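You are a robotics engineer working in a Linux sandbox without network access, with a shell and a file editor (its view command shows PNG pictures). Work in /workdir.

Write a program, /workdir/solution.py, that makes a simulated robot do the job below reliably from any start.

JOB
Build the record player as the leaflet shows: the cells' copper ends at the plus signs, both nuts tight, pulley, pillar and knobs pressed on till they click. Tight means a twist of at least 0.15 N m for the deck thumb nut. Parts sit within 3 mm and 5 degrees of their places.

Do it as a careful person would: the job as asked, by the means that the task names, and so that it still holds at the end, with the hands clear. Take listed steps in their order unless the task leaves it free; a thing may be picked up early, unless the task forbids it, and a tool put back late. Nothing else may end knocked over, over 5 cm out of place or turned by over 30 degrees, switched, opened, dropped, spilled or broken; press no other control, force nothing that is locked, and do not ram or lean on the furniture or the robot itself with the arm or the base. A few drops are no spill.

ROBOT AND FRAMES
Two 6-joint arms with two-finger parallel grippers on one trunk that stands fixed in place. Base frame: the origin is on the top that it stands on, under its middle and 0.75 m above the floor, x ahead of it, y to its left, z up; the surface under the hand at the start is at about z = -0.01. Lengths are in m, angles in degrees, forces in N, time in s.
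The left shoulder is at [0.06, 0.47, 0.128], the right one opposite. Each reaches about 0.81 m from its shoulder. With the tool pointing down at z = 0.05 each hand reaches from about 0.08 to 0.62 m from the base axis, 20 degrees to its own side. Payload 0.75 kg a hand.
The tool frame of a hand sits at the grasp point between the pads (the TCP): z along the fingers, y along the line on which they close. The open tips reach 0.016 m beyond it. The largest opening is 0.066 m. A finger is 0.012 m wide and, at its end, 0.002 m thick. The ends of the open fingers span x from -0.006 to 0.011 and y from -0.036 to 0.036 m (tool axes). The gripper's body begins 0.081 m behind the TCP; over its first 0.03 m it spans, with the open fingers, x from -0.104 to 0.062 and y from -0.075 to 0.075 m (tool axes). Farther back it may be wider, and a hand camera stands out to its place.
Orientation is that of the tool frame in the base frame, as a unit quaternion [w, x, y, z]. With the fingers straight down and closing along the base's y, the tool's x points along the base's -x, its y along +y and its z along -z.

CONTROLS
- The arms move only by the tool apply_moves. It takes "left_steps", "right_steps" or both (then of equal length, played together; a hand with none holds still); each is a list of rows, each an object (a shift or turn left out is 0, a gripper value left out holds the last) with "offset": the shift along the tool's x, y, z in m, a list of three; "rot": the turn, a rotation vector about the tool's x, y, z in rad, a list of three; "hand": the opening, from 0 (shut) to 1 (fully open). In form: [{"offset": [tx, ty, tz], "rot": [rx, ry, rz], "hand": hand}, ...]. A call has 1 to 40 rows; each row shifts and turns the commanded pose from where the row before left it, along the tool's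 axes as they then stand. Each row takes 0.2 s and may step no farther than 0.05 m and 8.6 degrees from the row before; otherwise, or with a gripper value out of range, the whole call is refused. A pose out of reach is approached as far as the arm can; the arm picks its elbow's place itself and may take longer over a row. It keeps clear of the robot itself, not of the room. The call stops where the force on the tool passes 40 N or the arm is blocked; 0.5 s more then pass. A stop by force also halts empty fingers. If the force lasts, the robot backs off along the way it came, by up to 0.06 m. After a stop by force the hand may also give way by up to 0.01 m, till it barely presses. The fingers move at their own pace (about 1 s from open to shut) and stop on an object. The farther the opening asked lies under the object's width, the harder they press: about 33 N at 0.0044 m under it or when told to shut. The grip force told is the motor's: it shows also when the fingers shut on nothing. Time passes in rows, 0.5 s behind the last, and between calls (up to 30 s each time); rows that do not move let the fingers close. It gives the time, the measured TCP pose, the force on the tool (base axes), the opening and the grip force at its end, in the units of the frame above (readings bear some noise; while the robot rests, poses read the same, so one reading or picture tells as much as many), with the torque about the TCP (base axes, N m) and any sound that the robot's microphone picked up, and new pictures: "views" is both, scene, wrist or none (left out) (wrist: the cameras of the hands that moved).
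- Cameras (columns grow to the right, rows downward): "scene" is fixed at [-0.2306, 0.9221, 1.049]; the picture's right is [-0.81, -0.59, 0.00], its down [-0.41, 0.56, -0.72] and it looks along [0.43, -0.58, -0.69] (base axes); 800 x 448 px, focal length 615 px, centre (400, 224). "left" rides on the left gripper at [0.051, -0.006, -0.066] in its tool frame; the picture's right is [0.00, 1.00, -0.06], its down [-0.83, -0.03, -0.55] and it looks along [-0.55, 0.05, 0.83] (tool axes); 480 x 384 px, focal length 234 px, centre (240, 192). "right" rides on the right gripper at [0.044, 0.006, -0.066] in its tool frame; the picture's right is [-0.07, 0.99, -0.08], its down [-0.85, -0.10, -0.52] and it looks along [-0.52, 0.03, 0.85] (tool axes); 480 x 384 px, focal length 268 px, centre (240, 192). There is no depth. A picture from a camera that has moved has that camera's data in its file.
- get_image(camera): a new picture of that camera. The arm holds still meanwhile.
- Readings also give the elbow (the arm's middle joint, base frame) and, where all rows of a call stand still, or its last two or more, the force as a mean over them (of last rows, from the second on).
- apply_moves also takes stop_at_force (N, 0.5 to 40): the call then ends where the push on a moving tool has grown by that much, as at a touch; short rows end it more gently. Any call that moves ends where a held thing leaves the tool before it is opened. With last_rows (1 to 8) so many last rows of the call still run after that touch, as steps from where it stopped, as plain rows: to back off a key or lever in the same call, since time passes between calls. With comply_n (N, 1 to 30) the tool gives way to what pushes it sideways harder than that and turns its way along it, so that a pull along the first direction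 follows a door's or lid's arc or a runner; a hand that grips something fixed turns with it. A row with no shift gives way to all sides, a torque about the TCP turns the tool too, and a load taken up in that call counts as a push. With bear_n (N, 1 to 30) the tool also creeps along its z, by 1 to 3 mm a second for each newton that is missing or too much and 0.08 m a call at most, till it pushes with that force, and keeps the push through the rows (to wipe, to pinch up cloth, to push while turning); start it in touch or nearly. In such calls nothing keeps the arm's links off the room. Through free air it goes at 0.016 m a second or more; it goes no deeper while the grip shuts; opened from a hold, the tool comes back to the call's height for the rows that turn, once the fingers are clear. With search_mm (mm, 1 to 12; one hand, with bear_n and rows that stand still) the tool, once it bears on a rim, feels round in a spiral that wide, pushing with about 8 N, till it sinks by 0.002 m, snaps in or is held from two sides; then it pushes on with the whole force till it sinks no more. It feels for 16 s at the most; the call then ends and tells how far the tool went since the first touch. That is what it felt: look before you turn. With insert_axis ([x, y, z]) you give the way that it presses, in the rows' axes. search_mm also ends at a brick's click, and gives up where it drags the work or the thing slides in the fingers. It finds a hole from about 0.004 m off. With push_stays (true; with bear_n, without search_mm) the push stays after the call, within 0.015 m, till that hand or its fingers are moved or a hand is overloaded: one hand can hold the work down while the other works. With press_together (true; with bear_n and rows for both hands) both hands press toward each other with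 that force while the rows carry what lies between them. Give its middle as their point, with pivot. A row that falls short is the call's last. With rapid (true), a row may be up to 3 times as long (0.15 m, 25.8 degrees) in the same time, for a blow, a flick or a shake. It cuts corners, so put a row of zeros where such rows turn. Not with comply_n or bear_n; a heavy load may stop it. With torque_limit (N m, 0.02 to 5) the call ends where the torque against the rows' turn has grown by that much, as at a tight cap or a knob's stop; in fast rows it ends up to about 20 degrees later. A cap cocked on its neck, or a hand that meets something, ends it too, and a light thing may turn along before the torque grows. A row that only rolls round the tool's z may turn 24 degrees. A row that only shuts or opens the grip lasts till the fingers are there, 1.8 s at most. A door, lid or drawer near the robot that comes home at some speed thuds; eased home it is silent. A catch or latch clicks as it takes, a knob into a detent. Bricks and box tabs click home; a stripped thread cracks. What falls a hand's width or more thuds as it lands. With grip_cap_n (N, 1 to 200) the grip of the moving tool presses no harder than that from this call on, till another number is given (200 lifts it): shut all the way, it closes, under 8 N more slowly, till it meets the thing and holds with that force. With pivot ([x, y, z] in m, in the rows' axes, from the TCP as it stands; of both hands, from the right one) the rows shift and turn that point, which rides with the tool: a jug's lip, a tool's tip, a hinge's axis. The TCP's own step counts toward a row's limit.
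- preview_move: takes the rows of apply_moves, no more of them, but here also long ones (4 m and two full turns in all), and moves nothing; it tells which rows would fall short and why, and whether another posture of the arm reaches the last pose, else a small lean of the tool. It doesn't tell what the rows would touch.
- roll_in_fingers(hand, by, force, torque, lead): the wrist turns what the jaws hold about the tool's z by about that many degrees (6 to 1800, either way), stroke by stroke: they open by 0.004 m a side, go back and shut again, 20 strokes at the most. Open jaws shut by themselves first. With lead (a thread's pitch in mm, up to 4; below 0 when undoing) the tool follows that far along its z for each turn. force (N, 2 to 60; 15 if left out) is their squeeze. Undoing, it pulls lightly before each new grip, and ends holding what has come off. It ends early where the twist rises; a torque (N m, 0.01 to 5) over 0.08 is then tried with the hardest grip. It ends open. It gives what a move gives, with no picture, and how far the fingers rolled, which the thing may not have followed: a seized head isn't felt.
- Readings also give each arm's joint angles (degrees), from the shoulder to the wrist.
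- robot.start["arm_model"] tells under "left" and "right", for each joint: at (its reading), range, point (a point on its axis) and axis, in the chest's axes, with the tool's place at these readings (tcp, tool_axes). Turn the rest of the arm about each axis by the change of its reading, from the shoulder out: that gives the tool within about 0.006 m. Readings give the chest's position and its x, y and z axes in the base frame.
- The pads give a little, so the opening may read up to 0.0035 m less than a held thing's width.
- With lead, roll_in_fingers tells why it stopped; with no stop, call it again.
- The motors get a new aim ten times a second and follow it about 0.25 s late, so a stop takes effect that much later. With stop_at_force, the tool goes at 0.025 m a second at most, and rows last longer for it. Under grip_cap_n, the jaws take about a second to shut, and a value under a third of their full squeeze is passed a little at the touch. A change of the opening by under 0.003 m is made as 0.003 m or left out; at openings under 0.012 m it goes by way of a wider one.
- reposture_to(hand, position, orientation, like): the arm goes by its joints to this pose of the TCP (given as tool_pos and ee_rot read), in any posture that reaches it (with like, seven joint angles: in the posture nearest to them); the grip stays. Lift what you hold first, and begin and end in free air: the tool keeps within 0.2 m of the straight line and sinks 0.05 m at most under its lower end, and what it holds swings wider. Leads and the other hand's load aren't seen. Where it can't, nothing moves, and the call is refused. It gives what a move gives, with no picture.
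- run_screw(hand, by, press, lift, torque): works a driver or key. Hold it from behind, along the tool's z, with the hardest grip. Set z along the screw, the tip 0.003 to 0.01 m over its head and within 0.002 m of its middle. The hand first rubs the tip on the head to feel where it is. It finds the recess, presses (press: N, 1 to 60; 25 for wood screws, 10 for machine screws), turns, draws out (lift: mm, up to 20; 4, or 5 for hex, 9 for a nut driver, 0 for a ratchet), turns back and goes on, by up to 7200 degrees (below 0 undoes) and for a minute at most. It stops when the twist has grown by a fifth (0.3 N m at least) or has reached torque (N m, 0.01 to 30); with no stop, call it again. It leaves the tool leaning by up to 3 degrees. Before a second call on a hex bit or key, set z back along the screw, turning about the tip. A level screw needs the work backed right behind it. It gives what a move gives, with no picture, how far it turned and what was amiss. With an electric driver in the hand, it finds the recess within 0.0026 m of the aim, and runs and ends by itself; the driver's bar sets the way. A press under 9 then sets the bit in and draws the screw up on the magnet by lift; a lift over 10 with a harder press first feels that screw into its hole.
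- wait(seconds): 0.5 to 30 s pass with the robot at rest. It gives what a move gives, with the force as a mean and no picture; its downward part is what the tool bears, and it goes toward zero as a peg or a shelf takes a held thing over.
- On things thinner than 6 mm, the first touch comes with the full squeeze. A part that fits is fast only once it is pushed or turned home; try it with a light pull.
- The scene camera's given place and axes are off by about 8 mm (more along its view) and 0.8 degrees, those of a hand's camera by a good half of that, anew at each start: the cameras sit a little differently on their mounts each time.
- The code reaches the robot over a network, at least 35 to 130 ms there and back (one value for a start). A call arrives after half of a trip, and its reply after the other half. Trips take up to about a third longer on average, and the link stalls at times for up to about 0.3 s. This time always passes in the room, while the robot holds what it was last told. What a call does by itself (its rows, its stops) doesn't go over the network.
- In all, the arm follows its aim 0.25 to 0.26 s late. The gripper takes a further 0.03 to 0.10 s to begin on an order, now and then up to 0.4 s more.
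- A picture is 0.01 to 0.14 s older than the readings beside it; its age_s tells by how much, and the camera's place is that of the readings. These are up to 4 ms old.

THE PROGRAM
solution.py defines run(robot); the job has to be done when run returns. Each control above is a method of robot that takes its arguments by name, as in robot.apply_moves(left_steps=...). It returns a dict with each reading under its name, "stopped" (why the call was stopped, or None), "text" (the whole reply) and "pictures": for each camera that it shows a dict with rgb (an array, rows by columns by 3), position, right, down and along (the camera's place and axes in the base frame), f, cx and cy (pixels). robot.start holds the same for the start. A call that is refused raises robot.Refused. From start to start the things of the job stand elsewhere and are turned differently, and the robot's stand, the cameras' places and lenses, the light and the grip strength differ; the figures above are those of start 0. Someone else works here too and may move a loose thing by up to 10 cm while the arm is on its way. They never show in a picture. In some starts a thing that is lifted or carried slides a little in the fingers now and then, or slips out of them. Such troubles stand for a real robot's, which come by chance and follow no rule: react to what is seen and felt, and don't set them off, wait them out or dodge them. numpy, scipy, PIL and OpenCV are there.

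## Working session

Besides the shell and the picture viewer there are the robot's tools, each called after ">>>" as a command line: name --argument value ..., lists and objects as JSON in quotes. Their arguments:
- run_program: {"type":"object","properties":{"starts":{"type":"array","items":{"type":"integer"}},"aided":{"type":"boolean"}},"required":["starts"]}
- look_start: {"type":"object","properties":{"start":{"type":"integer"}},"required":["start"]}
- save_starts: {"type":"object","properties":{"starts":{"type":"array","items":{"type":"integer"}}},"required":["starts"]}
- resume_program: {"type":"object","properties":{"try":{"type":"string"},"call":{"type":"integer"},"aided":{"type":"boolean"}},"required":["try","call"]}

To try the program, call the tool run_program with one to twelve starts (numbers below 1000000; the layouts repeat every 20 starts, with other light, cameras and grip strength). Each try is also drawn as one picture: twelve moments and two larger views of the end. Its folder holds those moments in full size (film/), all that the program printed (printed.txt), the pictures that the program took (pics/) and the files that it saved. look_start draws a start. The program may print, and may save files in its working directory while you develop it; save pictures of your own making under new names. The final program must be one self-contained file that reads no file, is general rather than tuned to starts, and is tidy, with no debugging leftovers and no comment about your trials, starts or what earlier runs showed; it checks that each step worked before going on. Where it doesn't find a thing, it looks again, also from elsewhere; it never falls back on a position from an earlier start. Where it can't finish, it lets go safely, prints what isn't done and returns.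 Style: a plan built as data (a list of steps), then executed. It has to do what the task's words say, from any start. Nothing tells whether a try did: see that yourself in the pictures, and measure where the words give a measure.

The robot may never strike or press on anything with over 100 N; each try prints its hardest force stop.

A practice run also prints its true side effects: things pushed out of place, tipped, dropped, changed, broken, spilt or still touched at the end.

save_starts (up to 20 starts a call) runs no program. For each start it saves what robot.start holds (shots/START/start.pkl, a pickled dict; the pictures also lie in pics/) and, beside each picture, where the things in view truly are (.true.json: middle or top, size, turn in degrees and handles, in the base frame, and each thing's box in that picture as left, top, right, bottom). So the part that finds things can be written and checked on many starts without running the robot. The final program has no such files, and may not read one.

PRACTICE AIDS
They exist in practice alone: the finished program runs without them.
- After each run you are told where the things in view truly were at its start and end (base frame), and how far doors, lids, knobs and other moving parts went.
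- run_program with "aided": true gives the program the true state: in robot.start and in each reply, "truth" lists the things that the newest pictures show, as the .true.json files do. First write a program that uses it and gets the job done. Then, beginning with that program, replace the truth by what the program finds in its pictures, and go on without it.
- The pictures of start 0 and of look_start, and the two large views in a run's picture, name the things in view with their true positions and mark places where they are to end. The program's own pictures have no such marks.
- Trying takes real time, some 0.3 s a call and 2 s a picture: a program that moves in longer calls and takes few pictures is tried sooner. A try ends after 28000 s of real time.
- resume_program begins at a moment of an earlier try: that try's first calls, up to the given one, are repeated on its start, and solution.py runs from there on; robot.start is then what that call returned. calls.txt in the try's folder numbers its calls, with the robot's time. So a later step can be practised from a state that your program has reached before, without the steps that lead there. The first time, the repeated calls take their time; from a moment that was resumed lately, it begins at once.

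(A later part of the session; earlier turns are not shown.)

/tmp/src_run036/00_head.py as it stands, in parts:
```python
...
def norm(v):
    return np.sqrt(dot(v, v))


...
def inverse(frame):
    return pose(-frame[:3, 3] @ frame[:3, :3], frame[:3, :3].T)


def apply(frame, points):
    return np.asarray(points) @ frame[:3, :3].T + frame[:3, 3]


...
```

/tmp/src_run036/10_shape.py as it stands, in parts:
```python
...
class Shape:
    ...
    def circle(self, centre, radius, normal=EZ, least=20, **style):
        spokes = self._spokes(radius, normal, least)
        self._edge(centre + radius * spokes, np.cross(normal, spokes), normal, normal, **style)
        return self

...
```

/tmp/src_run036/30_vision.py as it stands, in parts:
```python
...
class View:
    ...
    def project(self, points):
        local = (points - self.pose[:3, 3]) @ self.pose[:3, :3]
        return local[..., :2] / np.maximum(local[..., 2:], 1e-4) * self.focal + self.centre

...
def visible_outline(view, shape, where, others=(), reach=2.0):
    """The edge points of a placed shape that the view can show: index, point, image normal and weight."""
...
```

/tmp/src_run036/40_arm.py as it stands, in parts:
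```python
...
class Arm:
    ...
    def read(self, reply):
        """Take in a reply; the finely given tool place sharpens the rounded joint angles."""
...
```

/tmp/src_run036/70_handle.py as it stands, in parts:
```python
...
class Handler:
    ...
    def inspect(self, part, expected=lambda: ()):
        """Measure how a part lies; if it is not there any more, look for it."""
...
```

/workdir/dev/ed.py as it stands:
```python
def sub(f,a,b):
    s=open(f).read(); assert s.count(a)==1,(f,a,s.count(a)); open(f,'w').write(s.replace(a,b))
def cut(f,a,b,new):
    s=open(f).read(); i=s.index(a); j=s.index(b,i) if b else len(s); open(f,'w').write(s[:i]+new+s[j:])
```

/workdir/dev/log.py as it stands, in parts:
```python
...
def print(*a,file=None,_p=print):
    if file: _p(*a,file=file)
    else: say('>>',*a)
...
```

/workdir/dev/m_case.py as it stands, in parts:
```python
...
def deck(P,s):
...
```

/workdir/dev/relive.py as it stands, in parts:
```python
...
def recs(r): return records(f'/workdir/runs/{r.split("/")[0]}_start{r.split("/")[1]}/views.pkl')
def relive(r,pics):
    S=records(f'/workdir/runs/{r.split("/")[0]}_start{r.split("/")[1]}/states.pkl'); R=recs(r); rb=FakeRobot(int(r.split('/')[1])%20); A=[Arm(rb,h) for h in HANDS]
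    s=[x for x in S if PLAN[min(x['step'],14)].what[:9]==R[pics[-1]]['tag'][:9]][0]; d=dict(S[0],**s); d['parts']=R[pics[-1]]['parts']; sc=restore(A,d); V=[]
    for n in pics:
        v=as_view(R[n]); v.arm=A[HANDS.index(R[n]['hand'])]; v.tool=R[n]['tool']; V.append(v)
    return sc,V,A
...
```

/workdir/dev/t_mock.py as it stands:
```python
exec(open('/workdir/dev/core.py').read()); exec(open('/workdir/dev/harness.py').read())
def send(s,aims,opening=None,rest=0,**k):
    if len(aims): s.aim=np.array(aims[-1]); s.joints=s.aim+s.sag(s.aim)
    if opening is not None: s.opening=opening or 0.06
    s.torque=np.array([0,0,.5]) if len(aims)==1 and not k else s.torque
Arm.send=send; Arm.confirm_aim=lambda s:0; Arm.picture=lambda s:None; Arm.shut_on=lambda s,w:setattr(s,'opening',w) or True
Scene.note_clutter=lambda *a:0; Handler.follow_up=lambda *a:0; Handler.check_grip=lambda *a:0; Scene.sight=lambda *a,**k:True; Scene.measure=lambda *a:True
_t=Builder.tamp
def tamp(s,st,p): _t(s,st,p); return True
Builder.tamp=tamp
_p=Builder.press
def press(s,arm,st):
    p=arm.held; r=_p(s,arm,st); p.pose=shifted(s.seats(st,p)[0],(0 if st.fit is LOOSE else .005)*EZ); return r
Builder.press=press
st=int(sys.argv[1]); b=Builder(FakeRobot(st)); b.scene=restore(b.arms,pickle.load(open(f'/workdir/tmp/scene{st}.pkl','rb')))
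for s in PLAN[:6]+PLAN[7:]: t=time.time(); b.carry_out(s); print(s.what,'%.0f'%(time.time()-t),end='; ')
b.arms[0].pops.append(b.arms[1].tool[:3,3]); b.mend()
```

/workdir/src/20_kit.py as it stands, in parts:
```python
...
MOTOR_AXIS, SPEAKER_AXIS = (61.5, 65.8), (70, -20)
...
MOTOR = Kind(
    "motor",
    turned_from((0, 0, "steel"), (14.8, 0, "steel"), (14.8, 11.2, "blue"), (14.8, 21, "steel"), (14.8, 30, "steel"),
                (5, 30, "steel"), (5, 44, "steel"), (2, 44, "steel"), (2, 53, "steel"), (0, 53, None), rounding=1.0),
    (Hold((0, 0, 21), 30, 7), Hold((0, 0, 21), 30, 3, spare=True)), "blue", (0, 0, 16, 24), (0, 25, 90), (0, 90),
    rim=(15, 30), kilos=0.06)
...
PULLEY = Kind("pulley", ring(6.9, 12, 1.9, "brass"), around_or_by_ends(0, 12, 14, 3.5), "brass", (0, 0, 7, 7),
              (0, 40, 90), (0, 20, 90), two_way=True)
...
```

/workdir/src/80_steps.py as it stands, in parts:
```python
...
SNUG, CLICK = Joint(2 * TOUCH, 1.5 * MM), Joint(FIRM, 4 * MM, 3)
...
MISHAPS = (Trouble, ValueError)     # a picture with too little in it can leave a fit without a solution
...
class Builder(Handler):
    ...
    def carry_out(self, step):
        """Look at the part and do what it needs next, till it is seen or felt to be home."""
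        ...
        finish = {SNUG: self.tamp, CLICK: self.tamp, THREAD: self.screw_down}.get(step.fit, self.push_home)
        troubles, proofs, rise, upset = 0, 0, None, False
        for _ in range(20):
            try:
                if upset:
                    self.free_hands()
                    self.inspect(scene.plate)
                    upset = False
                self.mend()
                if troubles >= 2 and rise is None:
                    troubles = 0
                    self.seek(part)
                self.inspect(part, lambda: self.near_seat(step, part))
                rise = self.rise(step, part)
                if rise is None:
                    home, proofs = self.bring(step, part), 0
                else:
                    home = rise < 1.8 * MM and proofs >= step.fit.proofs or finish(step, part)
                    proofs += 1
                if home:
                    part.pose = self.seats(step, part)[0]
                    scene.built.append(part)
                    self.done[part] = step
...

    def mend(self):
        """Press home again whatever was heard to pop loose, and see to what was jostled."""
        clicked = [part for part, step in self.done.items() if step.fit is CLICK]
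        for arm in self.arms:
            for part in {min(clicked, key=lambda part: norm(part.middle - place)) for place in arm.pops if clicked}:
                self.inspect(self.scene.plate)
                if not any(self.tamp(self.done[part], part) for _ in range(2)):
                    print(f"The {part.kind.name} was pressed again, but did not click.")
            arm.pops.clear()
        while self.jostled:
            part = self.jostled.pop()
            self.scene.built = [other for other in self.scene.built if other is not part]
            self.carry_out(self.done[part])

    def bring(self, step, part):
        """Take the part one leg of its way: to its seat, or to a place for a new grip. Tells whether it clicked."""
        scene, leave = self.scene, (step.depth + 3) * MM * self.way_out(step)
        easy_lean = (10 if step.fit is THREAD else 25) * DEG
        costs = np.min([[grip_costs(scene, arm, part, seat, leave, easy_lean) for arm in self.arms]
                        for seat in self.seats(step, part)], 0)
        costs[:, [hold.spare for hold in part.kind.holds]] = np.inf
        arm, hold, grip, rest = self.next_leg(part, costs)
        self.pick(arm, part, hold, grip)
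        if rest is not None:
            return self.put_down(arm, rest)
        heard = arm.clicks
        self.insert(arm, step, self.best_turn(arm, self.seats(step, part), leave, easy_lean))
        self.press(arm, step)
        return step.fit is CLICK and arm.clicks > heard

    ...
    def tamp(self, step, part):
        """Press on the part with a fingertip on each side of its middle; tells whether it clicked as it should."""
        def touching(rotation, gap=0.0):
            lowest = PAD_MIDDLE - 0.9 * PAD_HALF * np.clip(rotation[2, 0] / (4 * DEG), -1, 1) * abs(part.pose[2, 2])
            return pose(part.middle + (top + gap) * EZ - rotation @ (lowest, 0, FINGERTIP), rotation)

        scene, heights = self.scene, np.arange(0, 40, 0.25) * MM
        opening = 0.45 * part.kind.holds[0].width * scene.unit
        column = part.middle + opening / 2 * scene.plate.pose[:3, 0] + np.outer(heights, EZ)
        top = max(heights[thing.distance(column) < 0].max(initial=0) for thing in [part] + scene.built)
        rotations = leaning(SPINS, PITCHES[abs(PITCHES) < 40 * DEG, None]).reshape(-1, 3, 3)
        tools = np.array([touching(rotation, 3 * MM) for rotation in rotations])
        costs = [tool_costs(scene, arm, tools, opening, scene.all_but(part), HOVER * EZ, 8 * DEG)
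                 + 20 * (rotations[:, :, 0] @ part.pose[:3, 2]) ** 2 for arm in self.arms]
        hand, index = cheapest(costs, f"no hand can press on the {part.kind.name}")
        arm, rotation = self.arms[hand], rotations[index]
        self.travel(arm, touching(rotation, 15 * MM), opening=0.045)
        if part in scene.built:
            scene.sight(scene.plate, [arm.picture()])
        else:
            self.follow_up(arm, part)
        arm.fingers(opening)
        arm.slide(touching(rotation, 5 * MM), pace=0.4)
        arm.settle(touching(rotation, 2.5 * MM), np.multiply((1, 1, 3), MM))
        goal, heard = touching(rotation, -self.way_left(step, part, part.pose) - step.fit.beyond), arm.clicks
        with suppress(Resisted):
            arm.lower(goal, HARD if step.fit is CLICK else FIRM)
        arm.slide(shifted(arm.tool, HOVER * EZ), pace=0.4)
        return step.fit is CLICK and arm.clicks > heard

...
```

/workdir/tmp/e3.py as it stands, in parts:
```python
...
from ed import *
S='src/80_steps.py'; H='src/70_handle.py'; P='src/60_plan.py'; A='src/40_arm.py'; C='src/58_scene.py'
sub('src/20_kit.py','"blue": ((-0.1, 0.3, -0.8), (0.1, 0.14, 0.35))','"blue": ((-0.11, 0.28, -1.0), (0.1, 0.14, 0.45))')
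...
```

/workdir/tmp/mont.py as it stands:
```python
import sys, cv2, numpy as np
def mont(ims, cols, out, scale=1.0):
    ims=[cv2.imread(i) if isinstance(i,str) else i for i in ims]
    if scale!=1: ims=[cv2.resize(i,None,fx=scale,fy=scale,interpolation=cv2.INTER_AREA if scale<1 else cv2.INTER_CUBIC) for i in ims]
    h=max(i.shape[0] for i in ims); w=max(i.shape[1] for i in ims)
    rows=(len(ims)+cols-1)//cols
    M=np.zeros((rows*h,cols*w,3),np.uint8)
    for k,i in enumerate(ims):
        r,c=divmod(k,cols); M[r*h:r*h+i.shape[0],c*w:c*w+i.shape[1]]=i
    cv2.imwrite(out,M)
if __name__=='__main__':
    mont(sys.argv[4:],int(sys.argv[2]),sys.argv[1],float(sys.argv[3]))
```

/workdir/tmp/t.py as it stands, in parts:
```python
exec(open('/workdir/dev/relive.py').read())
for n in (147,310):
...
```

```bash
cd /workdir && cat dev/ed.py && cat dev/log.py && cat dev/pk.py && tail -5 dev/t_mock.py
```

```text
def sub(f,a,b):
    s=open(f).read(); assert s.count(a)==1,(f,a,s.count(a)); open(f,'w').write(s.replace(a,b))
def cut(f,a,b,new):
    s=open(f).read(); i=s.index(a); j=s.index(b,i) if b else len(s); open(f,'w').write(s[:i]+new+s[j:])
import sys
CTX=dict(ref=None,tag='',n=0,t=0,b=None,pic=-1)
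def mm(v): return '['+' '.join('%.1f'%x for x in np.ravel(v)/MM)+']'
def nn(v): return '['+' '.join('%.1f'%x for x in np.ravel(v))+']'
class Tap:
    def __init__(s,r): s.r=r; s.start=r.start; s.Refused=r.Refused
    def __getattr__(s,k):
        def f(**a):
            CTX['n']+=1; rep=getattr(s.r,k)(**a); CTX['t']=rep.get('t',CTX['t'])
            if rep.get('truth'): CTX['truth']=rep['truth']
            if k!='get_image':
                odd=[l for l in rep['text'].splitlines() if not l.startswith(('left_','right_','left joints','right joints','chest','t:','truth','{','Moved','Done','moved'))and l.strip()]
                for l in odd:
                    key=''.join(c for c in l if not c.isdigit())
                    if 'heard' in l.lower() or 'click' in l or rep['stopped'] or key not in CTX: say('   TEXT',l.replace('; the commanded pose is now the measured one','')[:200]); CTX[key]=1
            return rep
        return f
def wrapm(cls,name,after=None,before=None):
    old=getattr(cls,name)
    def f(*a,**k):
        s=None
        try: s=before(*a,**k) if before else None
        except Exception as e: say('HOOK',name,repr(e))
        r=old(*a,**k)
        try: after and after(s,r,*a,**k)
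        except Exception as e: say('HOOK',name,repr(e))
        return r
    setattr(cls,name,f)
_fit=fit_shape
def fit_shape(*a,**k):
    CTX['fit']=r=_fit(*a,**k); CTX['best']=max(CTX.get('best',0),r.support); return r
_rec=recognise
def recognise(*a,**k):
    r=_rec(*a,**k); CTX['score']=r[0]; return r
def _pic(s,v,arm):
    b=CTX['b']; CTX['pic']+=1
    keep(CTX['tag'],v,joints=v.joints,held=arm.held and arm.held.kind.name,grip=arm.grip,truth=CTX.get('truth'),unit=b.scene and b.scene.unit,parts=b.scene and [(p.kind.name,p.pose) for p in b.scene.parts])
wrapm(Arm,'picture',_pic)
def _nudge(s,r,arm,aims,force=0):
    if CTX['ref'] is not None: say('      c',mm(arm.tool[:3,3]-CTX['ref'][:3,3]),('+' if np.ndim(aims)==1 else '')+'%.0f'%force,'%.0f'%arm.force[2])
wrapm(Arm,'nudge',_nudge)
def _b(self,arm,mouth,*a): CTX['ref']=mouth; CTX['pecks']=0
for _n in ('peck','run_up'): wrapm(Builder,_n,lambda s,r,*a:CTX.update(pecks=CTX.get('pecks',0)+1))
wrapm(Builder,'feel_in',lambda s,r,self,arm,mouth,*a:say('  IN' if r else '  NOT IN','pecks',CTX['pecks'],'at',mm(arm.tool[:3,3]-mouth[:3,3]),'lean %.0f'%(angle(mouth[:3,2],-EZ)/DEG)),_b)
def _adv0(arm,*a):
    if CTX['ref'] is None: CTX['ref']=arm.tool
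    return arm.tool,arm.clicks
def _adv1(s,r,arm,goal,limit=TOUCH,way=-EZ):
    if sys._getframe(2).f_code.co_name in ('press','tamp'): say('  bore',limit,'click' if arm.clicks>s[1] else '','went %.1f left %.1f F %.0f'%((arm.tool-s[0])[:3,3]@way/MM,r/MM,-arm.force@way))
wrapm(Arm,'lower',_adv1,_adv0)
wrapm(Handler,'travel',None,lambda *a,**k:CTX.update(ref=None))
wrapm(Scene,'measure',lambda s,r,self,part,*a:say('  measure',part.kind.name,'' if r else 'FAILED','%.2f'%(CTX['best'] if part.kind in OUTLINES else CTX['score']),'moved',mm(part.middle-s),'tilt %.0f'%(angle(part.pose[:3,2],EZ)/DEG),'pic',CTX['pic']),lambda self,part,*a:(CTX.update(best=0),part.middle)[1])
wrapm(Scene,'find_again',lambda s,r,self,part,*a:say('  find_again',part.kind.name,r,'moved',mm(part.middle-s),'pic',CTX['pic']),lambda self,part,*a:part.middle)
wrapm(Builder,'rise',lambda s,r,self,step,part:r is not None and (say('  rise %.1f'%(r/MM)),tell(self,part.kind.name)))
wrapm(Handler,'follow_up',lambda s,r,self,arm,part,*a:say('    follow',mm(part.middle-s),'%.2f'%CTX['fit'].support,'pic',CTX['pic']),lambda self,arm,part,*a:part.middle)
wrapm(Handler,'pick',lambda s,r,self,arm,part,hold,grip:say('  picked',arm.name,'lean %.0f'%(angle(arm.tool[:3,2],-EZ)/DEG),'off',mm((arm.grip@grip)[:3,3]),'w %.1f/%.1f %.0fN'%(arm.opening/MM,hold.width*self.scene.unit/MM,arm.squeeze)))
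wrapm(Handler,'put_down',None,lambda self,arm,where:say('  put down at',mm(where[:3,3]),'tilt %.0f'%(angle(where[:3,2],EZ)/DEG)))
wrapm(Handler,'check_grip',lambda s,r,self,arm,view:say('    grip moved',mm(apply(arm.grip,np.multiply(arm.hold.middle,self.scene.unit))-apply(s,np.multiply(arm.hold.middle,self.scene.unit))),nn(rotvec(arm.grip[:3,:3]@s[:3,:3].T)/DEG),'pic',CTX['pic']),lambda self,arm,view:arm.grip)
wrapm(Scene,'sight',lambda s,r,self,th,views:say('    sight',th.kind.name,'%.2f'%CTX['fit'].support,mm(apply(th.pose@inverse(s)-np.eye(4),views[0].tool[:3,3]))),lambda self,th,views:th.pose)
def _step(self,step):
    CTX['tag']=step.what; say('STEP',PLAN.index(step),step.what,'call',CTX['n'],'t',CTX['t'],'real %d'%(time.time()-CTX.setdefault('t0',time.time())))
    d=dump(self.scene,self.arms)
    if 'dumped' in CTX: del d['odds'],d['clutter']
    CTX['dumped']=1
    with open('states.pkl','ab') as f: pickle.dump(dict(d,step=PLAN.index(step),call=CTX['n']),f)
wrapm(Builder,'carry_out',None,_step)
_send2=Arm.send
def send(self,aims,*a,**k):
    try: _send2(self,aims,*a,**k)
    finally:
        if 'torque_limit' in k or CTX.get('tightening'): say('      n roll %.1f twist %.2f'%(self.joints[5]/DEG,self.twist),nn(self.force),'w%.1f %.0fN'%(self.opening/MM,self.squeeze),mm(apply(self.tool,BETWEEN_PADS)))
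Arm.send=send
wrapm(Builder,'tighten',lambda s,r,self,arm,nut,last,idle,*a:(say('  tighten %.2f idle %.2f'%(r,idle),'after %.0f deg'%((arm.joints[5]-s)/DEG),'x %.1f w %.1f'%((apply(inverse(arm.tool),nut.middle)[0]-PAD_MIDDLE)/MM,arm.opening/MM)),CTX.update(tightening=0)),lambda self,arm,*a:(CTX.update(tightening=1),arm.joints[5])[1])
wrapm(Handler,'__init__',None,lambda self,r:CTX.update(b=self))
def print(*a,file=None,_p=print):
    if file: _p(*a,file=file)
    else: say('>>',*a)
def which_start(robot):
    return next(n for n in range(20) if np.allclose(pickle.load(open(f'/workdir/shots/{n}/start.pkl','rb'))['left_tool_pos'],robot.start['left_tool_pos'],atol=3e-4))
def tell(b,name,arm=None):
    if arm: arm.picture()
    T=CTX.get('truth') or []; c=[t for t in T if 'case' in t['name']] or CTX.get('case'); CTX['case']=c
    for t in T:
        if t['name'].endswith({'knob':'cap','deck':'plate','idler':'wheel'}.get(name,name)) and c and norm(np.subtract(t['centre'],c[0]['centre']))<.16:
            M=inverse(pose(np.r_[c[0]['centre'][:2],c[0]['foot_top_z'][0]],turn(EZ*c[0]['yaw']*DEG)))
            say('  truth',name,nn(apply(M,t['centre'])/b.scene.unit),'tilt',t['tilt'],'yaw',t['yaw'],'case',c[0]['centre'][:2],c[0]['yaw'])
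import sys,re
for a in sys.argv[2:]:
    r,s=a.split('/'); L=open(f'/workdir/runs/{r}_start{s}/out.txt').read().split('STEP ')
    for blk in [b for b in L if b.startswith(sys.argv[1]+' ')]:
        print('==',a); prev=None; low=[]
        for l in blk.splitlines():
            m=re.match(r'      c \[(\S+) (\S+) (\S+)\]',l)
            if m:
                p=tuple(map(float,m.groups()))
                if prev and p[2]>prev[2]+0.8 and falling: low.append('(%.1f %.1f %.1f)'%prev)
                falling=not prev or p[2]<=prev[2]+0.3; prev=p
            else:
                if low: print('    lows',*low); low=[]
                prev=None; print(l[:140])
    p=arm.held; r=_p(s,arm,st); p.pose=shifted(s.seats(st,p)[0],(0 if st.fit is LOOSE else .005)*EZ); return r
Builder.press=press
st=int(sys.argv[1]); b=Builder(FakeRobot(st)); b.scene=restore(b.arms,pickle.load(open(f'/workdir/tmp/scene{st}.pkl','rb')))
for s in PLAN[:6]+PLAN[7:]: t=time.time(); b.carry_out(s); print(s.what,'%.0f'%(time.time()-t),end='; ')
b.arms[0].pops.append(b.arms[1].tool[:3,3]); b.mend()
```

```bash
cd /workdir && cat > /tmp/e.py <<'EOF'
exec(open('dev/ed.py').read())
f='src/80_steps.py'
sub(f,'''                self.mend()
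                if troubles >= 2''','''                self.reseat_jostled()
                if troubles >= 2''')
sub(f,'''                rise = self.rise(step, part)
                if rise is None:''','''                if self.press_popped():
                    continue
                rise = self.rise(step, part)
                if rise is None:''')
cut(f,'    def mend(self):','    def bring(','''    def reseat_jostled(self):
        while self.jostled:
            part = self.jostled.pop()
            self.scene.built = [other for other in self.scene.built if other is not part]
            self.carry_out(self.done[part])

    def press_popped(self):
        """Press home again whatever was heard to pop loose; tells whether there was anything."""
        clicked, popped = [part for part, step in self.done.items() if step.fit is CLICK], set()
        for arm in self.arms:
            popped |= {min(clicked, key=lambda part: norm(part.middle - place)) for place in arm.pops if clicked}
            arm.pops.clear()
        for part in popped:
            self.press_again(part)
        return bool(popped)

    def press_again(self, part):
        for _ in range(3):
            with suppress(*MISHAPS):
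                self.inspect(self.scene.plate)
                if self.tamp(self.done[part], part):
                    return
        print(f"The {part.kind.name} was heard to pop loose, but not to click again.")

''')
sub(f,"for thing in [part] + scene.built)","for thing in scene.parts)")
sub('dev/t_mock.py','b.mend()','b.press_popped()')
EOF
python3 /tmp/e.py; python3 dev/pk.py 8 036/91 036/92 | cut -c1-220 | head -150
```

```text
== 036/91
8 pulley pressed on call 998 t 1546.0 real 3130
  measure pulley FAILED 0.00 moved [0.0 0.0 0.0] tilt 0 pic 152
  find_again pulley True moved [-37.2 87.6 -0.1] pic 156
  measure pulley  0.75 moved [-0.1 -0.5 0.4] tilt 0 pic 158
    follow [-0.1 0.0 0.1] 0.17 pic 159
  picked right lean 14 off [0.7 0.1 0.4] w 11.8/13.7 33N
    grip moved [0.2 -0.2 -0.0] [-0.2 -0.2 0.0] pic 160
    sight deck 0.72 [0.2 0.3 -0.0]
    sight motor 0.35 [-1.2 1.0 -0.0]
    grip moved [0.0 -0.1 -0.0] [-0.1 -0.0 0.0] pic 161
    sight deck 0.75 [-0.3 -0.4 0.1]
    sight motor 0.36 [-0.5 -0.2 -0.0]
    lows (1.8 2.5 -0.8) (-0.3 1.5 -0.7) (0.8 -0.4 -0.6) (0.3 -0.4 0.9) (-1.1 0.4 -0.6) (0.1 -0.1 -0.6) (0.1 -0.2 0.8) (1.1 0.4 -0.7)
  NOT IN pecks 8 at [-1.3 -1.1 -0.6] lean 14
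    grip moved [-0.0 -0.0 -0.1] [-0.1 -0.1 0.0] pic 162
    sight deck 0.75 [0.1 -0.3 0.1]
    sight motor 0.30 [0.3 0.3 0.0]
    lows (1.0 0.9 -0.6) (1.5 0.7 -0.5) (0.1 -2.3 -0.6) (1.0 1.2 -0.8) (3.1 1.7 -0.9) (3.4 0.3 -0.9) (0.8 2.0 -0.8)
  NOT IN pecks 8 at [-1.9 0.1 -0.9] lean 14
    grip moved [-0.1 -0.0 -0.2] [-0.0 -0.1 0.0] pic 163
    sight deck 0.76 [0.1 0.2 0.0]
    sight motor 0.34 [-0.4 0.1 -0.0]
    lows (-0.0 -1.2 -0.5) (0.7 0.1 -0.9) (-2.7 0.3 -0.8) (0.6 3.6 -0.5) (2.0 -1.4 -0.7) (-0.2 0.5 -0.7) (2.1 2.2 -0.5)
  NOT IN pecks 8 at [-4.8 -3.5 -0.5] lean 14
>> pulley pressed on: the pulley did not find its seat; looking again
  put down at [237.2 -49.0 2.0] tilt 0
    grip moved [-0.2 -0.1 0.0] [-0.1 0.0 0.0] pic 164
  measure deck  0.71 moved [0.2 0.1 0.3] tilt 0 pic 166
  measure pulley  0.77 moved [0.3 0.8 -0.1] tilt 0 pic 168
    follow [0.0 0.3 -0.2] 0.19 pic 169
  picked right lean 14 off [-0.5 -0.0 -0.3] w 12.5/13.7 33N
    grip moved [0.1 -0.2 0.0] [-0.2 0.1 -0.0] pic 170
    sight deck 0.73 [-0.0 0.3 -0.1]
    sight motor 0.63 [0.6 -0.2 -0.0]
    grip moved [-0.0 -0.0 -0.0] [0.0 0.0 0.0] pic 171
    sight deck 0.73 [0.2 0.0 -0.1]
    sight motor 0.29 [-0.2 0.4 0.0]
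    lows (0.3 0.3 -1.2) (1.3 2.1 -1.0) (1.2 0.1 -1.2) (0.3 0.5 -1.4) (-0.6 -1.6 -1.2) (1.4 -0.0 -1.3) (-1.8 -1.3 -0.9)
  NOT IN pecks 8 at [0.1 2.3 -1.6] lean 14
    grip moved [-0.1 -0.0 -0.0] [0.0 0.0 0.0] pic 172
    sight deck 0.72 [0.2 -0.0 -0.1]
    sight motor 0.00 [-0.0 -0.0 -0.0]
    lows (1.8 0.5 -1.1) (2.6 1.4 -0.7) (2.4 0.4 -1.5) (1.2 0.8 -1.3) (-1.0 3.0 -1.2) (0.2 0.6 -1.3) (1.1 0.7 -1.2)
  NOT IN pecks 8 at [0.5 -0.4 -1.4] lean 14
    grip moved [-0.0 -0.0 -0.0] [0.0 0.2 0.0] pic 173
    sight deck 0.70 [-0.3 0.1 0.2]
    sight motor 0.00 [0.0 -0.0 -0.0]
    lows (-1.0 -0.7 0.7) (1.6 -0.0 -1.4) (-0.4 2.7 -1.6) (-0.1 1.0 -1.6) (-1.7 1.0 -1.8)
  IN pecks 5 at [1.3 -2.4 -4.4] lean 14
   TEXT heard: snap
  bore 30.0 click went 5.0 left 3.3 F 17
>> Done: pulley pressed on
== 036/92
8 pulley pressed on call 931 t 1447.5 real 2878
  measure pulley  0.74 moved [0.2 -0.5 0.4] tilt 0 pic 131
    follow [0.0 0.0 0.1] 0.21 pic 132
  picked right lean 8 off [-1.0 -0.0 -0.8] w 11.8/13.2 34N
    grip moved [0.1 -0.0 -0.0] [-0.0 0.0 0.0] pic 133
    sight deck 0.73 [-0.1 0.3 0.7]
    sight motor 0.57 [-1.3 0.8 -0.0]
    grip moved [0.0 -0.1 -0.0] [-0.1 0.2 0.0] pic 134
    sight deck 0.76 [-0.3 0.4 0.1]
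    sight motor 0.30 [0.2 0.1 0.0]
    lows (1.3 0.6 -1.5) (-1.0 0.6 -0.3) (0.3 1.1 -0.9) (0.8 1.9 -0.9) (1.5 2.2 -1.0) (0.9 0.2 -1.4) (0.5 -0.3 -1.3) (1.5 2.4 -1.4)
  NOT IN pecks 8 at [-0.4 -1.0 -1.3] lean 8
    grip moved [0.1 -0.1 -0.0] [-0.1 0.0 0.0] pic 135
    sight deck 0.78 [0.4 -0.4 0.0]
    sight motor 0.50 [-0.2 0.0 0.0]
    lows (-0.5 -1.6 1.3) (1.8 -1.5 1.8) (-0.3 0.3 -1.2) (0.4 1.0 -1.3) (0.2 -1.1 -1.3) (0.6 1.9 -1.7) (0.1 -0.8 -1.5) (-1.8 0.5 -1.6) (5.1 2.9 -1.4) (-1.2 0.2 -1.8)
  NOT IN pecks 8 at [1.5 0.5 -1.7] lean 8
    grip moved [-0.0 0.0 -0.1] [-0.0 0.2 0.0] pic 136
    sight deck 0.74 [-0.0 0.4 0.2]
    sight motor 0.40 [-0.0 -0.1 -0.0]
    lows (-0.1 0.7 -1.9) (1.7 -1.1 -1.9) (-1.1 0.3 -2.0) (0.4 -1.1 -1.8) (-0.8 0.0 -1.5) (-0.4 -1.1 -2.0) (-1.9 1.1 -2.2)
  NOT IN pecks 8 at [-4.4 -4.5 -2.0] lean 8
>> pulley pressed on: the pulley did not find its seat; looking again
  put down at [304.4 -176.3 8.7] tilt 0
    grip moved [-0.1 -0.0 -0.4] [-0.0 0.1 0.0] pic 137
  measure deck  0.76 moved [-0.1 -0.3 -0.2] tilt 0 pic 139
  measure pulley  0.73 moved [-0.2 0.3 0.2] tilt 0 pic 141
    follow [-0.3 0.2 0.0] 0.22 pic 142
  picked right lean 14 off [-0.3 0.0 0.6] w 12.0/13.2 33N
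    grip moved [0.2 -0.0 0.0] [-0.0 -0.2 -0.0] pic 143
    sight deck 0.84 [0.3 0.0 -0.0]
    sight motor 0.60 [0.1 0.7 0.0]
    grip moved [-0.1 -0.0 -0.0] [0.0 -0.0 0.0] pic 144
    sight deck 0.84 [-0.2 -0.1 -0.0]
    sight motor 0.00 [-0.0 -0.0 -0.0]
    lows (1.6 1.8 -0.3) (0.7 0.6 -0.8) (1.9 2.2 -0.2) (-2.0 0.2 1.3) (1.9 0.7 -0.5) (2.8 1.7 -1.0)
  NOT IN pecks 8 at [0.1 0.4 -0.7] lean 14
    grip moved [-0.0 -0.0 -0.0] [0.0 0.2 0.0] pic 145
    sight deck 0.82 [0.1 0.2 0.1]
    sight motor 0.18 [0.0 0.0 -0.0]
    lows (-0.3 -0.3 -0.7) (3.1 1.2 -0.9) (2.1 1.0 -0.8) (1.8 3.3 -0.6) (2.4 0.6 -1.1) (-0.3 0.8 -1.0) (2.5 0.6 -1.1)
  NOT IN pecks 8 at [-0.3 3.0 -1.3] lean 14
    grip moved [0.0 -0.0 -0.0] [0.0 0.0 0.0] pic 146
    sight deck 0.82 [0.0 -0.0 0.1]
    sight motor 0.00 [-0.0 -0.0 -0.0]
    lows (0.9 0.5 -0.9) (-0.6 -0.5 -1.3) (-0.5 1.9 -1.3) (1.3 -0.5 -1.3)
  IN pecks 5 at [1.8 -3.1 -7.2] lean 14
   TEXT heard: snap
  bore 30.0 click went 1.8 left 3.5 F 14
>> Done: pulley pressed on
```

```bash
cd /workdir && cat dev/core.py dev/show.py dev/relive.py && ls runs | tail -45 | tr '\n' ' '
```

```text
import glob,sys,pickle,json,time,os
sys.path[:0]=['/workdir/tmp']
from mont import mont
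for f in sorted(glob.glob('/workdir/src/*.py')): exec(compile(open(f).read(),f,'exec'),globals())
np.set_printoptions(precision=2,suppress=True,linewidth=200)
def truth(st):
    seen={}
    for c in ['scene','left','right']:
        for t in json.load(open(f'/workdir/shots/{st%20}/pics/000_{c}.true.json'))['things']: seen[(t['name'],tuple(t['centre']))]=t
    return list(seen.values())
def overlay(view,items,size=None,k=2,flip=True,pad=1.25,others=(),dots=True):
    pts=[]
    for sh,T in items:
        i,p,n,w=visible_outline(view,sh,T,others); pts.append(view.project(apply(T,p)))
    H,W=view.rgb.shape[:2]
    if size and len(pts[0]):
        lo,hi=pts[0].min(0),pts[0].max(0); c=(lo+hi)/2; k=size/((hi-lo).max()*pad+6); out=(size,size)
    elif size: c=np.array([W-1,H-1])/2; k=size/W; out=(size,size)
    else: c=np.array([W-1,H-1])/2; out=(int(W*k),int(H*k))
    s=-k if flip else k; o=(np.array(out)-1)/2-s*c
    src=view.rgb[...,::-1].copy(); src[...,0]=np.where(view.free>0,src[...,0],src[...,0]//2+60)
    im=cv2.warpAffine(src,np.array([[s,0,o[0]],[0,s,o[1]]]),out,flags=cv2.INTER_CUBIC)
    for P,col in zip(pts if dots else [],itertools.cycle([(0,255,0),(255,0,255),(255,255,0),(0,128,255)])):
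        for u in P*s+o: cv2.circle(im,tuple((u*16).astype(int)),14,col,-1,cv2.LINE_AA,4)
    return im
class FakeRobot:
    def preview_move(s,**k): pass
    def __init__(s,st): s.start=pickle.load(open(f'/workdir/shots/{st}/start.pkl','rb'))
def load_survey(st):
    rb=FakeRobot(st); arms={h:Arm(rb,h) for h in HANDS}; views=[]
    f=sorted(glob.glob(f'/workdir/runs/*_start{st}/survey.pkl'))[-1]
    for h,q,o,p,t in pickle.load(open(f,'rb')):
        a=arms[h]; a.joints,a.opening=q,o
        v=HandView(a,p); v.given=pose(p['position'],np.transpose([p['right'],p['down'],p['along']])); views.append(v)
    return rb,arms,views
def load_cal(st):
    rb,arms,views=load_survey(st); c,pts=pickle.load(open(f'/workdir/tmp/cal{st}.pkl','rb'))
    for h in HANDS: arms[h].zero_error,arms[h].mount=c[h]
    for v in views: v.place()
    return rb,arms,views,pts
def ortho(views,z,step=.0015,x=(.68,0),y=(.56,-.56),far=.45):
    g=np.stack(np.meshgrid(np.arange(*x,-step),np.arange(*y,-step),[z],indexing='ij'),-1)[:,:,0].astype(np.float32); S=[]
    for v in views:
        u=v.project(g); im=sample(v.rgb,u).astype(np.float16); im[(lookup(v.free,u)==0)|(norm(g-v.pose[:3,3])>far)]=np.nan; S.append(im)
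    S=np.sort(np.array(S),0); n=np.isfinite(S).sum(0)
    return np.nan_to_num(np.take_along_axis(S,(n//2)[None],0)[0]).astype(np.uint8)[...,::-1].copy()
NAMES={'record player case':CASE,'deck plate':DECK,'turntable motor':MOTOR,'small loudspeaker':SPEAKER,'baby cell':CELL,'idler wheel':IDLER,'turntable platter':PLATTER,'tone arm':TONE_ARM,'counterweight':WEIGHT,'deck thumb nut':NUT,'motor pulley':PULLEY,'tone arm pillar':PILLAR,'push-on control cap':KNOB}
def truth_map(T,case):
    c=[t for t in T if t['name']=='record player case'][0]
    return case@inverse(pose(np.r_[c['centre'][:2],c['foot_top_z'][0]],turn(EZ*c['yaw']*DEG)))
def records(f):
    out=[]
    with open(f,'rb') as h:
        while True:
            try: out.append(pickle.load(h))
            except EOFError: return out
def as_view(r):
    v=View(r['rgb'],r['f'],(240,192),r['pose']); v.free=r['free']; return v
KN={k.name:k for k in KINDS+(CASE,DECK)}
def misfits(views,plates):
    out=[]
    for v in views:
        o=[]
        for th in plates:
            i,p,n,w=visible_outline(v,th.shape,th.pose,[x for x in plates[:2] if x is not th],5)
            if len(p)>8:
                off,cl=find_edges(v,v.project(apply(th.pose,p)),n,5); o.append((n,off,cl*w))
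        x=np.zeros(2)
        if o:
            n,off,w=(np.concatenate(c) for c in zip(*o))
            for k in range(6):
                W=w/(1+((off-n@x)/1)**2)**2; x=np.linalg.solve(n.T@(n*W[:,None])+np.eye(2)*.3,n.T@(W*off))
        out.append(norm(x))
    return np.array(out)
exec(open('/workdir/dev/core.py').read())
# usage: show.py cols size  run:pic[:kind] ...   (kind: crop on that part; "-" no overlay)
import functools
@functools.cache
def recs(r): return records(glob.glob(f'/workdir/runs/{r.split("/")[0]}_start{r.split("/")[1]}/views.pkl')[0])
def draw(spec,size):
    r,n,*k=spec.split(':'); R=recs(r)[int(n)]; v=as_view(R); v.rgb=(255*(v.rgb/255)**.7).astype(np.uint8); k=k[0] if k else ''
    items=[(nm,KN[nm].build(Shape(R['unit']/MM)),p) for nm,p in R['parts'] or []]
    if R['held']: items.insert(0,(R['held'],KN[R['held']].build(Shape(R['unit']/MM)),R['tool']@R['grip']))
    items.sort(key=lambda i:(not i[0].startswith(k.strip('-+') or '?'),norm(apply(i[2],i[1].middle)-R['tool'][:3,3])))
    it=[i[1:] for i in items]
    if k.endswith('+'): return cv2.putText(overlay(v,[i[1:] for i in items if i[0].startswith(k[:-1])][:1],k=size/384),spec,(3,14),0,.45,(0,255,255))
    if k.strip('-'): it=it[:1]
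    if k.strip('-'):
        im=overlay(v,it,size,pad=1.7,dots='-' not in k)
    else: im=overlay(v,it,k=size/384,dots='-' not in k)
    return cv2.putText(im,spec,(3,14),0,.45,(0,255,255))
if __name__=='__main__': mont([draw(s,int(sys.argv[2])) for s in sys.argv[3:]],int(sys.argv[1]),'/workdir/tmp/a.png')
exec(open('/workdir/dev/core.py').read()); exec(open('/workdir/dev/harness.py').read())
import functools
@functools.cache
def recs(r): return records(f'/workdir/runs/{r.split("/")[0]}_start{r.split("/")[1]}/views.pkl')
def relive(r,pics):
    S=records(f'/workdir/runs/{r.split("/")[0]}_start{r.split("/")[1]}/states.pkl'); R=recs(r); rb=FakeRobot(int(r.split('/')[1])%20); A=[Arm(rb,h) for h in HANDS]
    s=[x for x in S if PLAN[min(x['step'],14)].what[:9]==R[pics[-1]]['tag'][:9]][0]; d=dict(S[0],**s); d['parts']=R[pics[-1]]['parts']; sc=restore(A,d); V=[]
    for n in pics:
        v=as_view(R[n]); v.arm=A[HANDS.index(R[n]['hand'])]; v.tool=R[n]['tool']; V.append(v)
    return sc,V,A
def part_of(sc,name,v): return min((p for p in sc.parts if p.kind.name.startswith(name)),key=lambda p:norm(p.middle-apply(v.tool,(0,0,.06))))
def surveyed(r):
    sc,_,A=relive(r,(next(n for n,R in enumerate(recs(r)) if R['tag']),)); V=[]
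    for R in recs(r)[:36]:
        v=as_view(R); v.arm=a=A[HANDS.index(R['hand'])]; v.tool=a.tool_at(R['joints']); v.pose=v.tool@a.mount; V.append(v)
    return sc,V,A
029_start57 029_start58 030_start49 031_start55 032_start40 032_start57 033_start61 033_start63 033_start64 033_start69 033_start71 033_start75 033_start76 033_start77 033_start78 033_start79 034_start60 034_start62 034_start65 034_start66 034_start67 034_start68 034_start70 034_start72 034_start73 034_start74 035_start80 035_start81 035_start82 035_start83 035_start84 035_start85 035_start87 035_start88 035_start89 036_start90 036_start91 036_start92 036_start93 036_start94 036_start95 036_start96 036_start97 036_start98 036_start99 
```

```bash
cd /workdir && for d in runs/03[3-6]_start*; do [ -f $d/out.txt ] || continue; echo -n "$d "; awk '/^STEP 8 /{f=1} /^STEP 9 /{f=0} f' $d/out.txt | grep -E '  IN pecks|NOT IN' | awk '{if($1=="NOT") n++; else s=$0} END{print n+0, s}'; done
```

```text
runs/033_start61 0   IN pecks 3 at [-0.4 0.9 -5.4] lean 0
runs/033_start63 0   IN pecks 1 at [0.6 -0.4 -3.2] lean 14
runs/033_start64 0   IN pecks 1 at [-0.0 -0.5 -5.5] lean 14
runs/033_start69 0   IN pecks 7 at [-0.0 -0.5 -4.7] lean 0
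runs/033_start71 0   IN pecks 1 at [0.0 0.3 -3.1] lean 21
runs/033_start75 0   IN pecks 1 at [-0.5 -0.1 -5.2] lean 14
runs/033_start76 0   IN pecks 1 at [0.3 0.1 -4.4] lean 8
runs/033_start77 0   IN pecks 3 at [1.1 0.1 -6.5] lean 14
runs/033_start78 1   IN pecks 5 at [-1.4 2.4 -5.0] lean 14
runs/033_start79 3   IN pecks 4 at [2.2 0.3 -6.7] lean 21
runs/034_start60 0 
runs/034_start62 0   IN pecks 6 at [-1.0 -0.6 -6.2] lean 13
runs/034_start65 0   IN pecks 3 at [-0.9 -0.2 -5.5] lean 14
runs/034_start66 0 
runs/034_start67 0   IN pecks 3 at [-0.0 0.9 -7.2] lean 29
runs/034_start68 0   IN pecks 2 at [-0.6 -0.4 -3.6] lean 8
runs/034_start70 0   IN pecks 5 at [0.1 -1.2 -5.4] lean 14
runs/034_start72 0   IN pecks 1 at [-0.8 0.3 -4.8] lean 8
runs/034_start73 0   IN pecks 3 at [-1.1 -1.1 -3.4] lean 14
runs/034_start74 0   IN pecks 4 at [0.7 1.0 -4.9] lean 1
runs/035_start80 0   IN pecks 1 at [0.9 -1.2 -5.0] lean 21
runs/035_start81 0   IN pecks 1 at [-1.0 -1.8 -5.9] lean 0
runs/035_start82 0   IN pecks 4 at [0.1 -0.7 -4.3] lean 14
runs/035_start83 0   IN pecks 1 at [-0.8 1.0 -4.7] lean 14
runs/035_start84 0   IN pecks 1 at [-0.6 -0.5 -7.0] lean 14
runs/035_start85 0   IN pecks 4 at [-0.3 -1.4 -4.8] lean 14
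runs/035_start87 0   IN pecks 2 at [-0.1 0.0 -3.5] lean 29
runs/035_start88 0   IN pecks 1 at [0.7 0.3 -3.3] lean 8
runs/035_start89 0   IN pecks 3 at [-1.3 -0.9 -6.0] lean 0
runs/036_start90 0   IN pecks 1 at [0.3 0.4 -7.4] lean 14
runs/036_start91 5   IN pecks 5 at [1.3 -2.4 -4.4] lean 14
runs/036_start92 5   IN pecks 5 at [1.8 -3.1 -7.2] lean 14
runs/036_start93 0   IN pecks 1 at [0.9 1.0 -5.8] lean 14
runs/036_start94 0   IN pecks 1 at [-1.3 -1.3 -7.2] lean 0
runs/036_start95 0   IN pecks 2 at [-0.8 0.0 -6.9] lean 14
runs/036_start96 1   IN pecks 1 at [1.7 -0.2 -4.1] lean 8
runs/036_start97 0   IN pecks 6 at [1.8 -1.4 -3.7] lean 14
runs/036_start98 0   IN pecks 4 at [0.4 -1.1 -4.2] lean 14
runs/036_start99 0   IN pecks 7 at [-0.8 -0.3 -3.4] lean 21
```

```bash
cd /workdir && cat > dev/t_pul.py <<'EOF'
exec(open('/workdir/dev/relive.py').read())
def tile(r,n,size=380,dots=True):
    R=recs(r)[n]; sc,(v,),A=relive(r,(n,)); m=next(p for p in sc.parts if p.kind is MOTOR)
    tip=apply(m.pose,np.array([0,0,52.])*sc.unit); c=v.project(tip); k=size/64; s=-k; o=(size-1)/2-s*c
    rgb=(255*(v.rgb/255)**.8).astype(np.uint8)
    im=cv2.warpAffine(rgb[...,::-1].copy(),np.array([[s,0,o[0]],[0,s,o[1]]]),(size,size),flags=cv2.INTER_CUBIC)
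    items=[(m.shape,m.pose,[sc.deck]),(sc.deck.shape,sc.deck.pose,[])]+([(sc.shapes[PULLEY],R['tool']@R['grip'],[])] if R['held']=='pulley' else [])
    for (sh,T,oth),col in zip(items if dots else [],[(0,255,0),(255,0,255),(255,255,0)]):
        i,p,nn,w=visible_outline(v,sh,T,oth)
        for u in v.project(apply(T,p))*s+o: cv2.circle(im,tuple((u*16).astype(int)),20,col,-1,cv2.LINE_AA,4)
    return cv2.putText(im,f'{r}:{n} '+str(np.round(apply(inverse(sc.deck.pose),tip)[:2]/sc.unit-MOTOR_AXIS,1)),(3,14),0,.45,(0,0,255))
if __name__=='__main__':
    mont([tile(a.split(':')[0],int(a.split(':')[1])) for a in sys.argv[1:]],4,'/workdir/tmp/a.png')
EOF
python3 dev/t_pul.py 036/91:160 036/91:161 036/91:170 036/91:173 036/92:133 036/92:135 036/92:143 036/92:146
```

```text
(no output)
```

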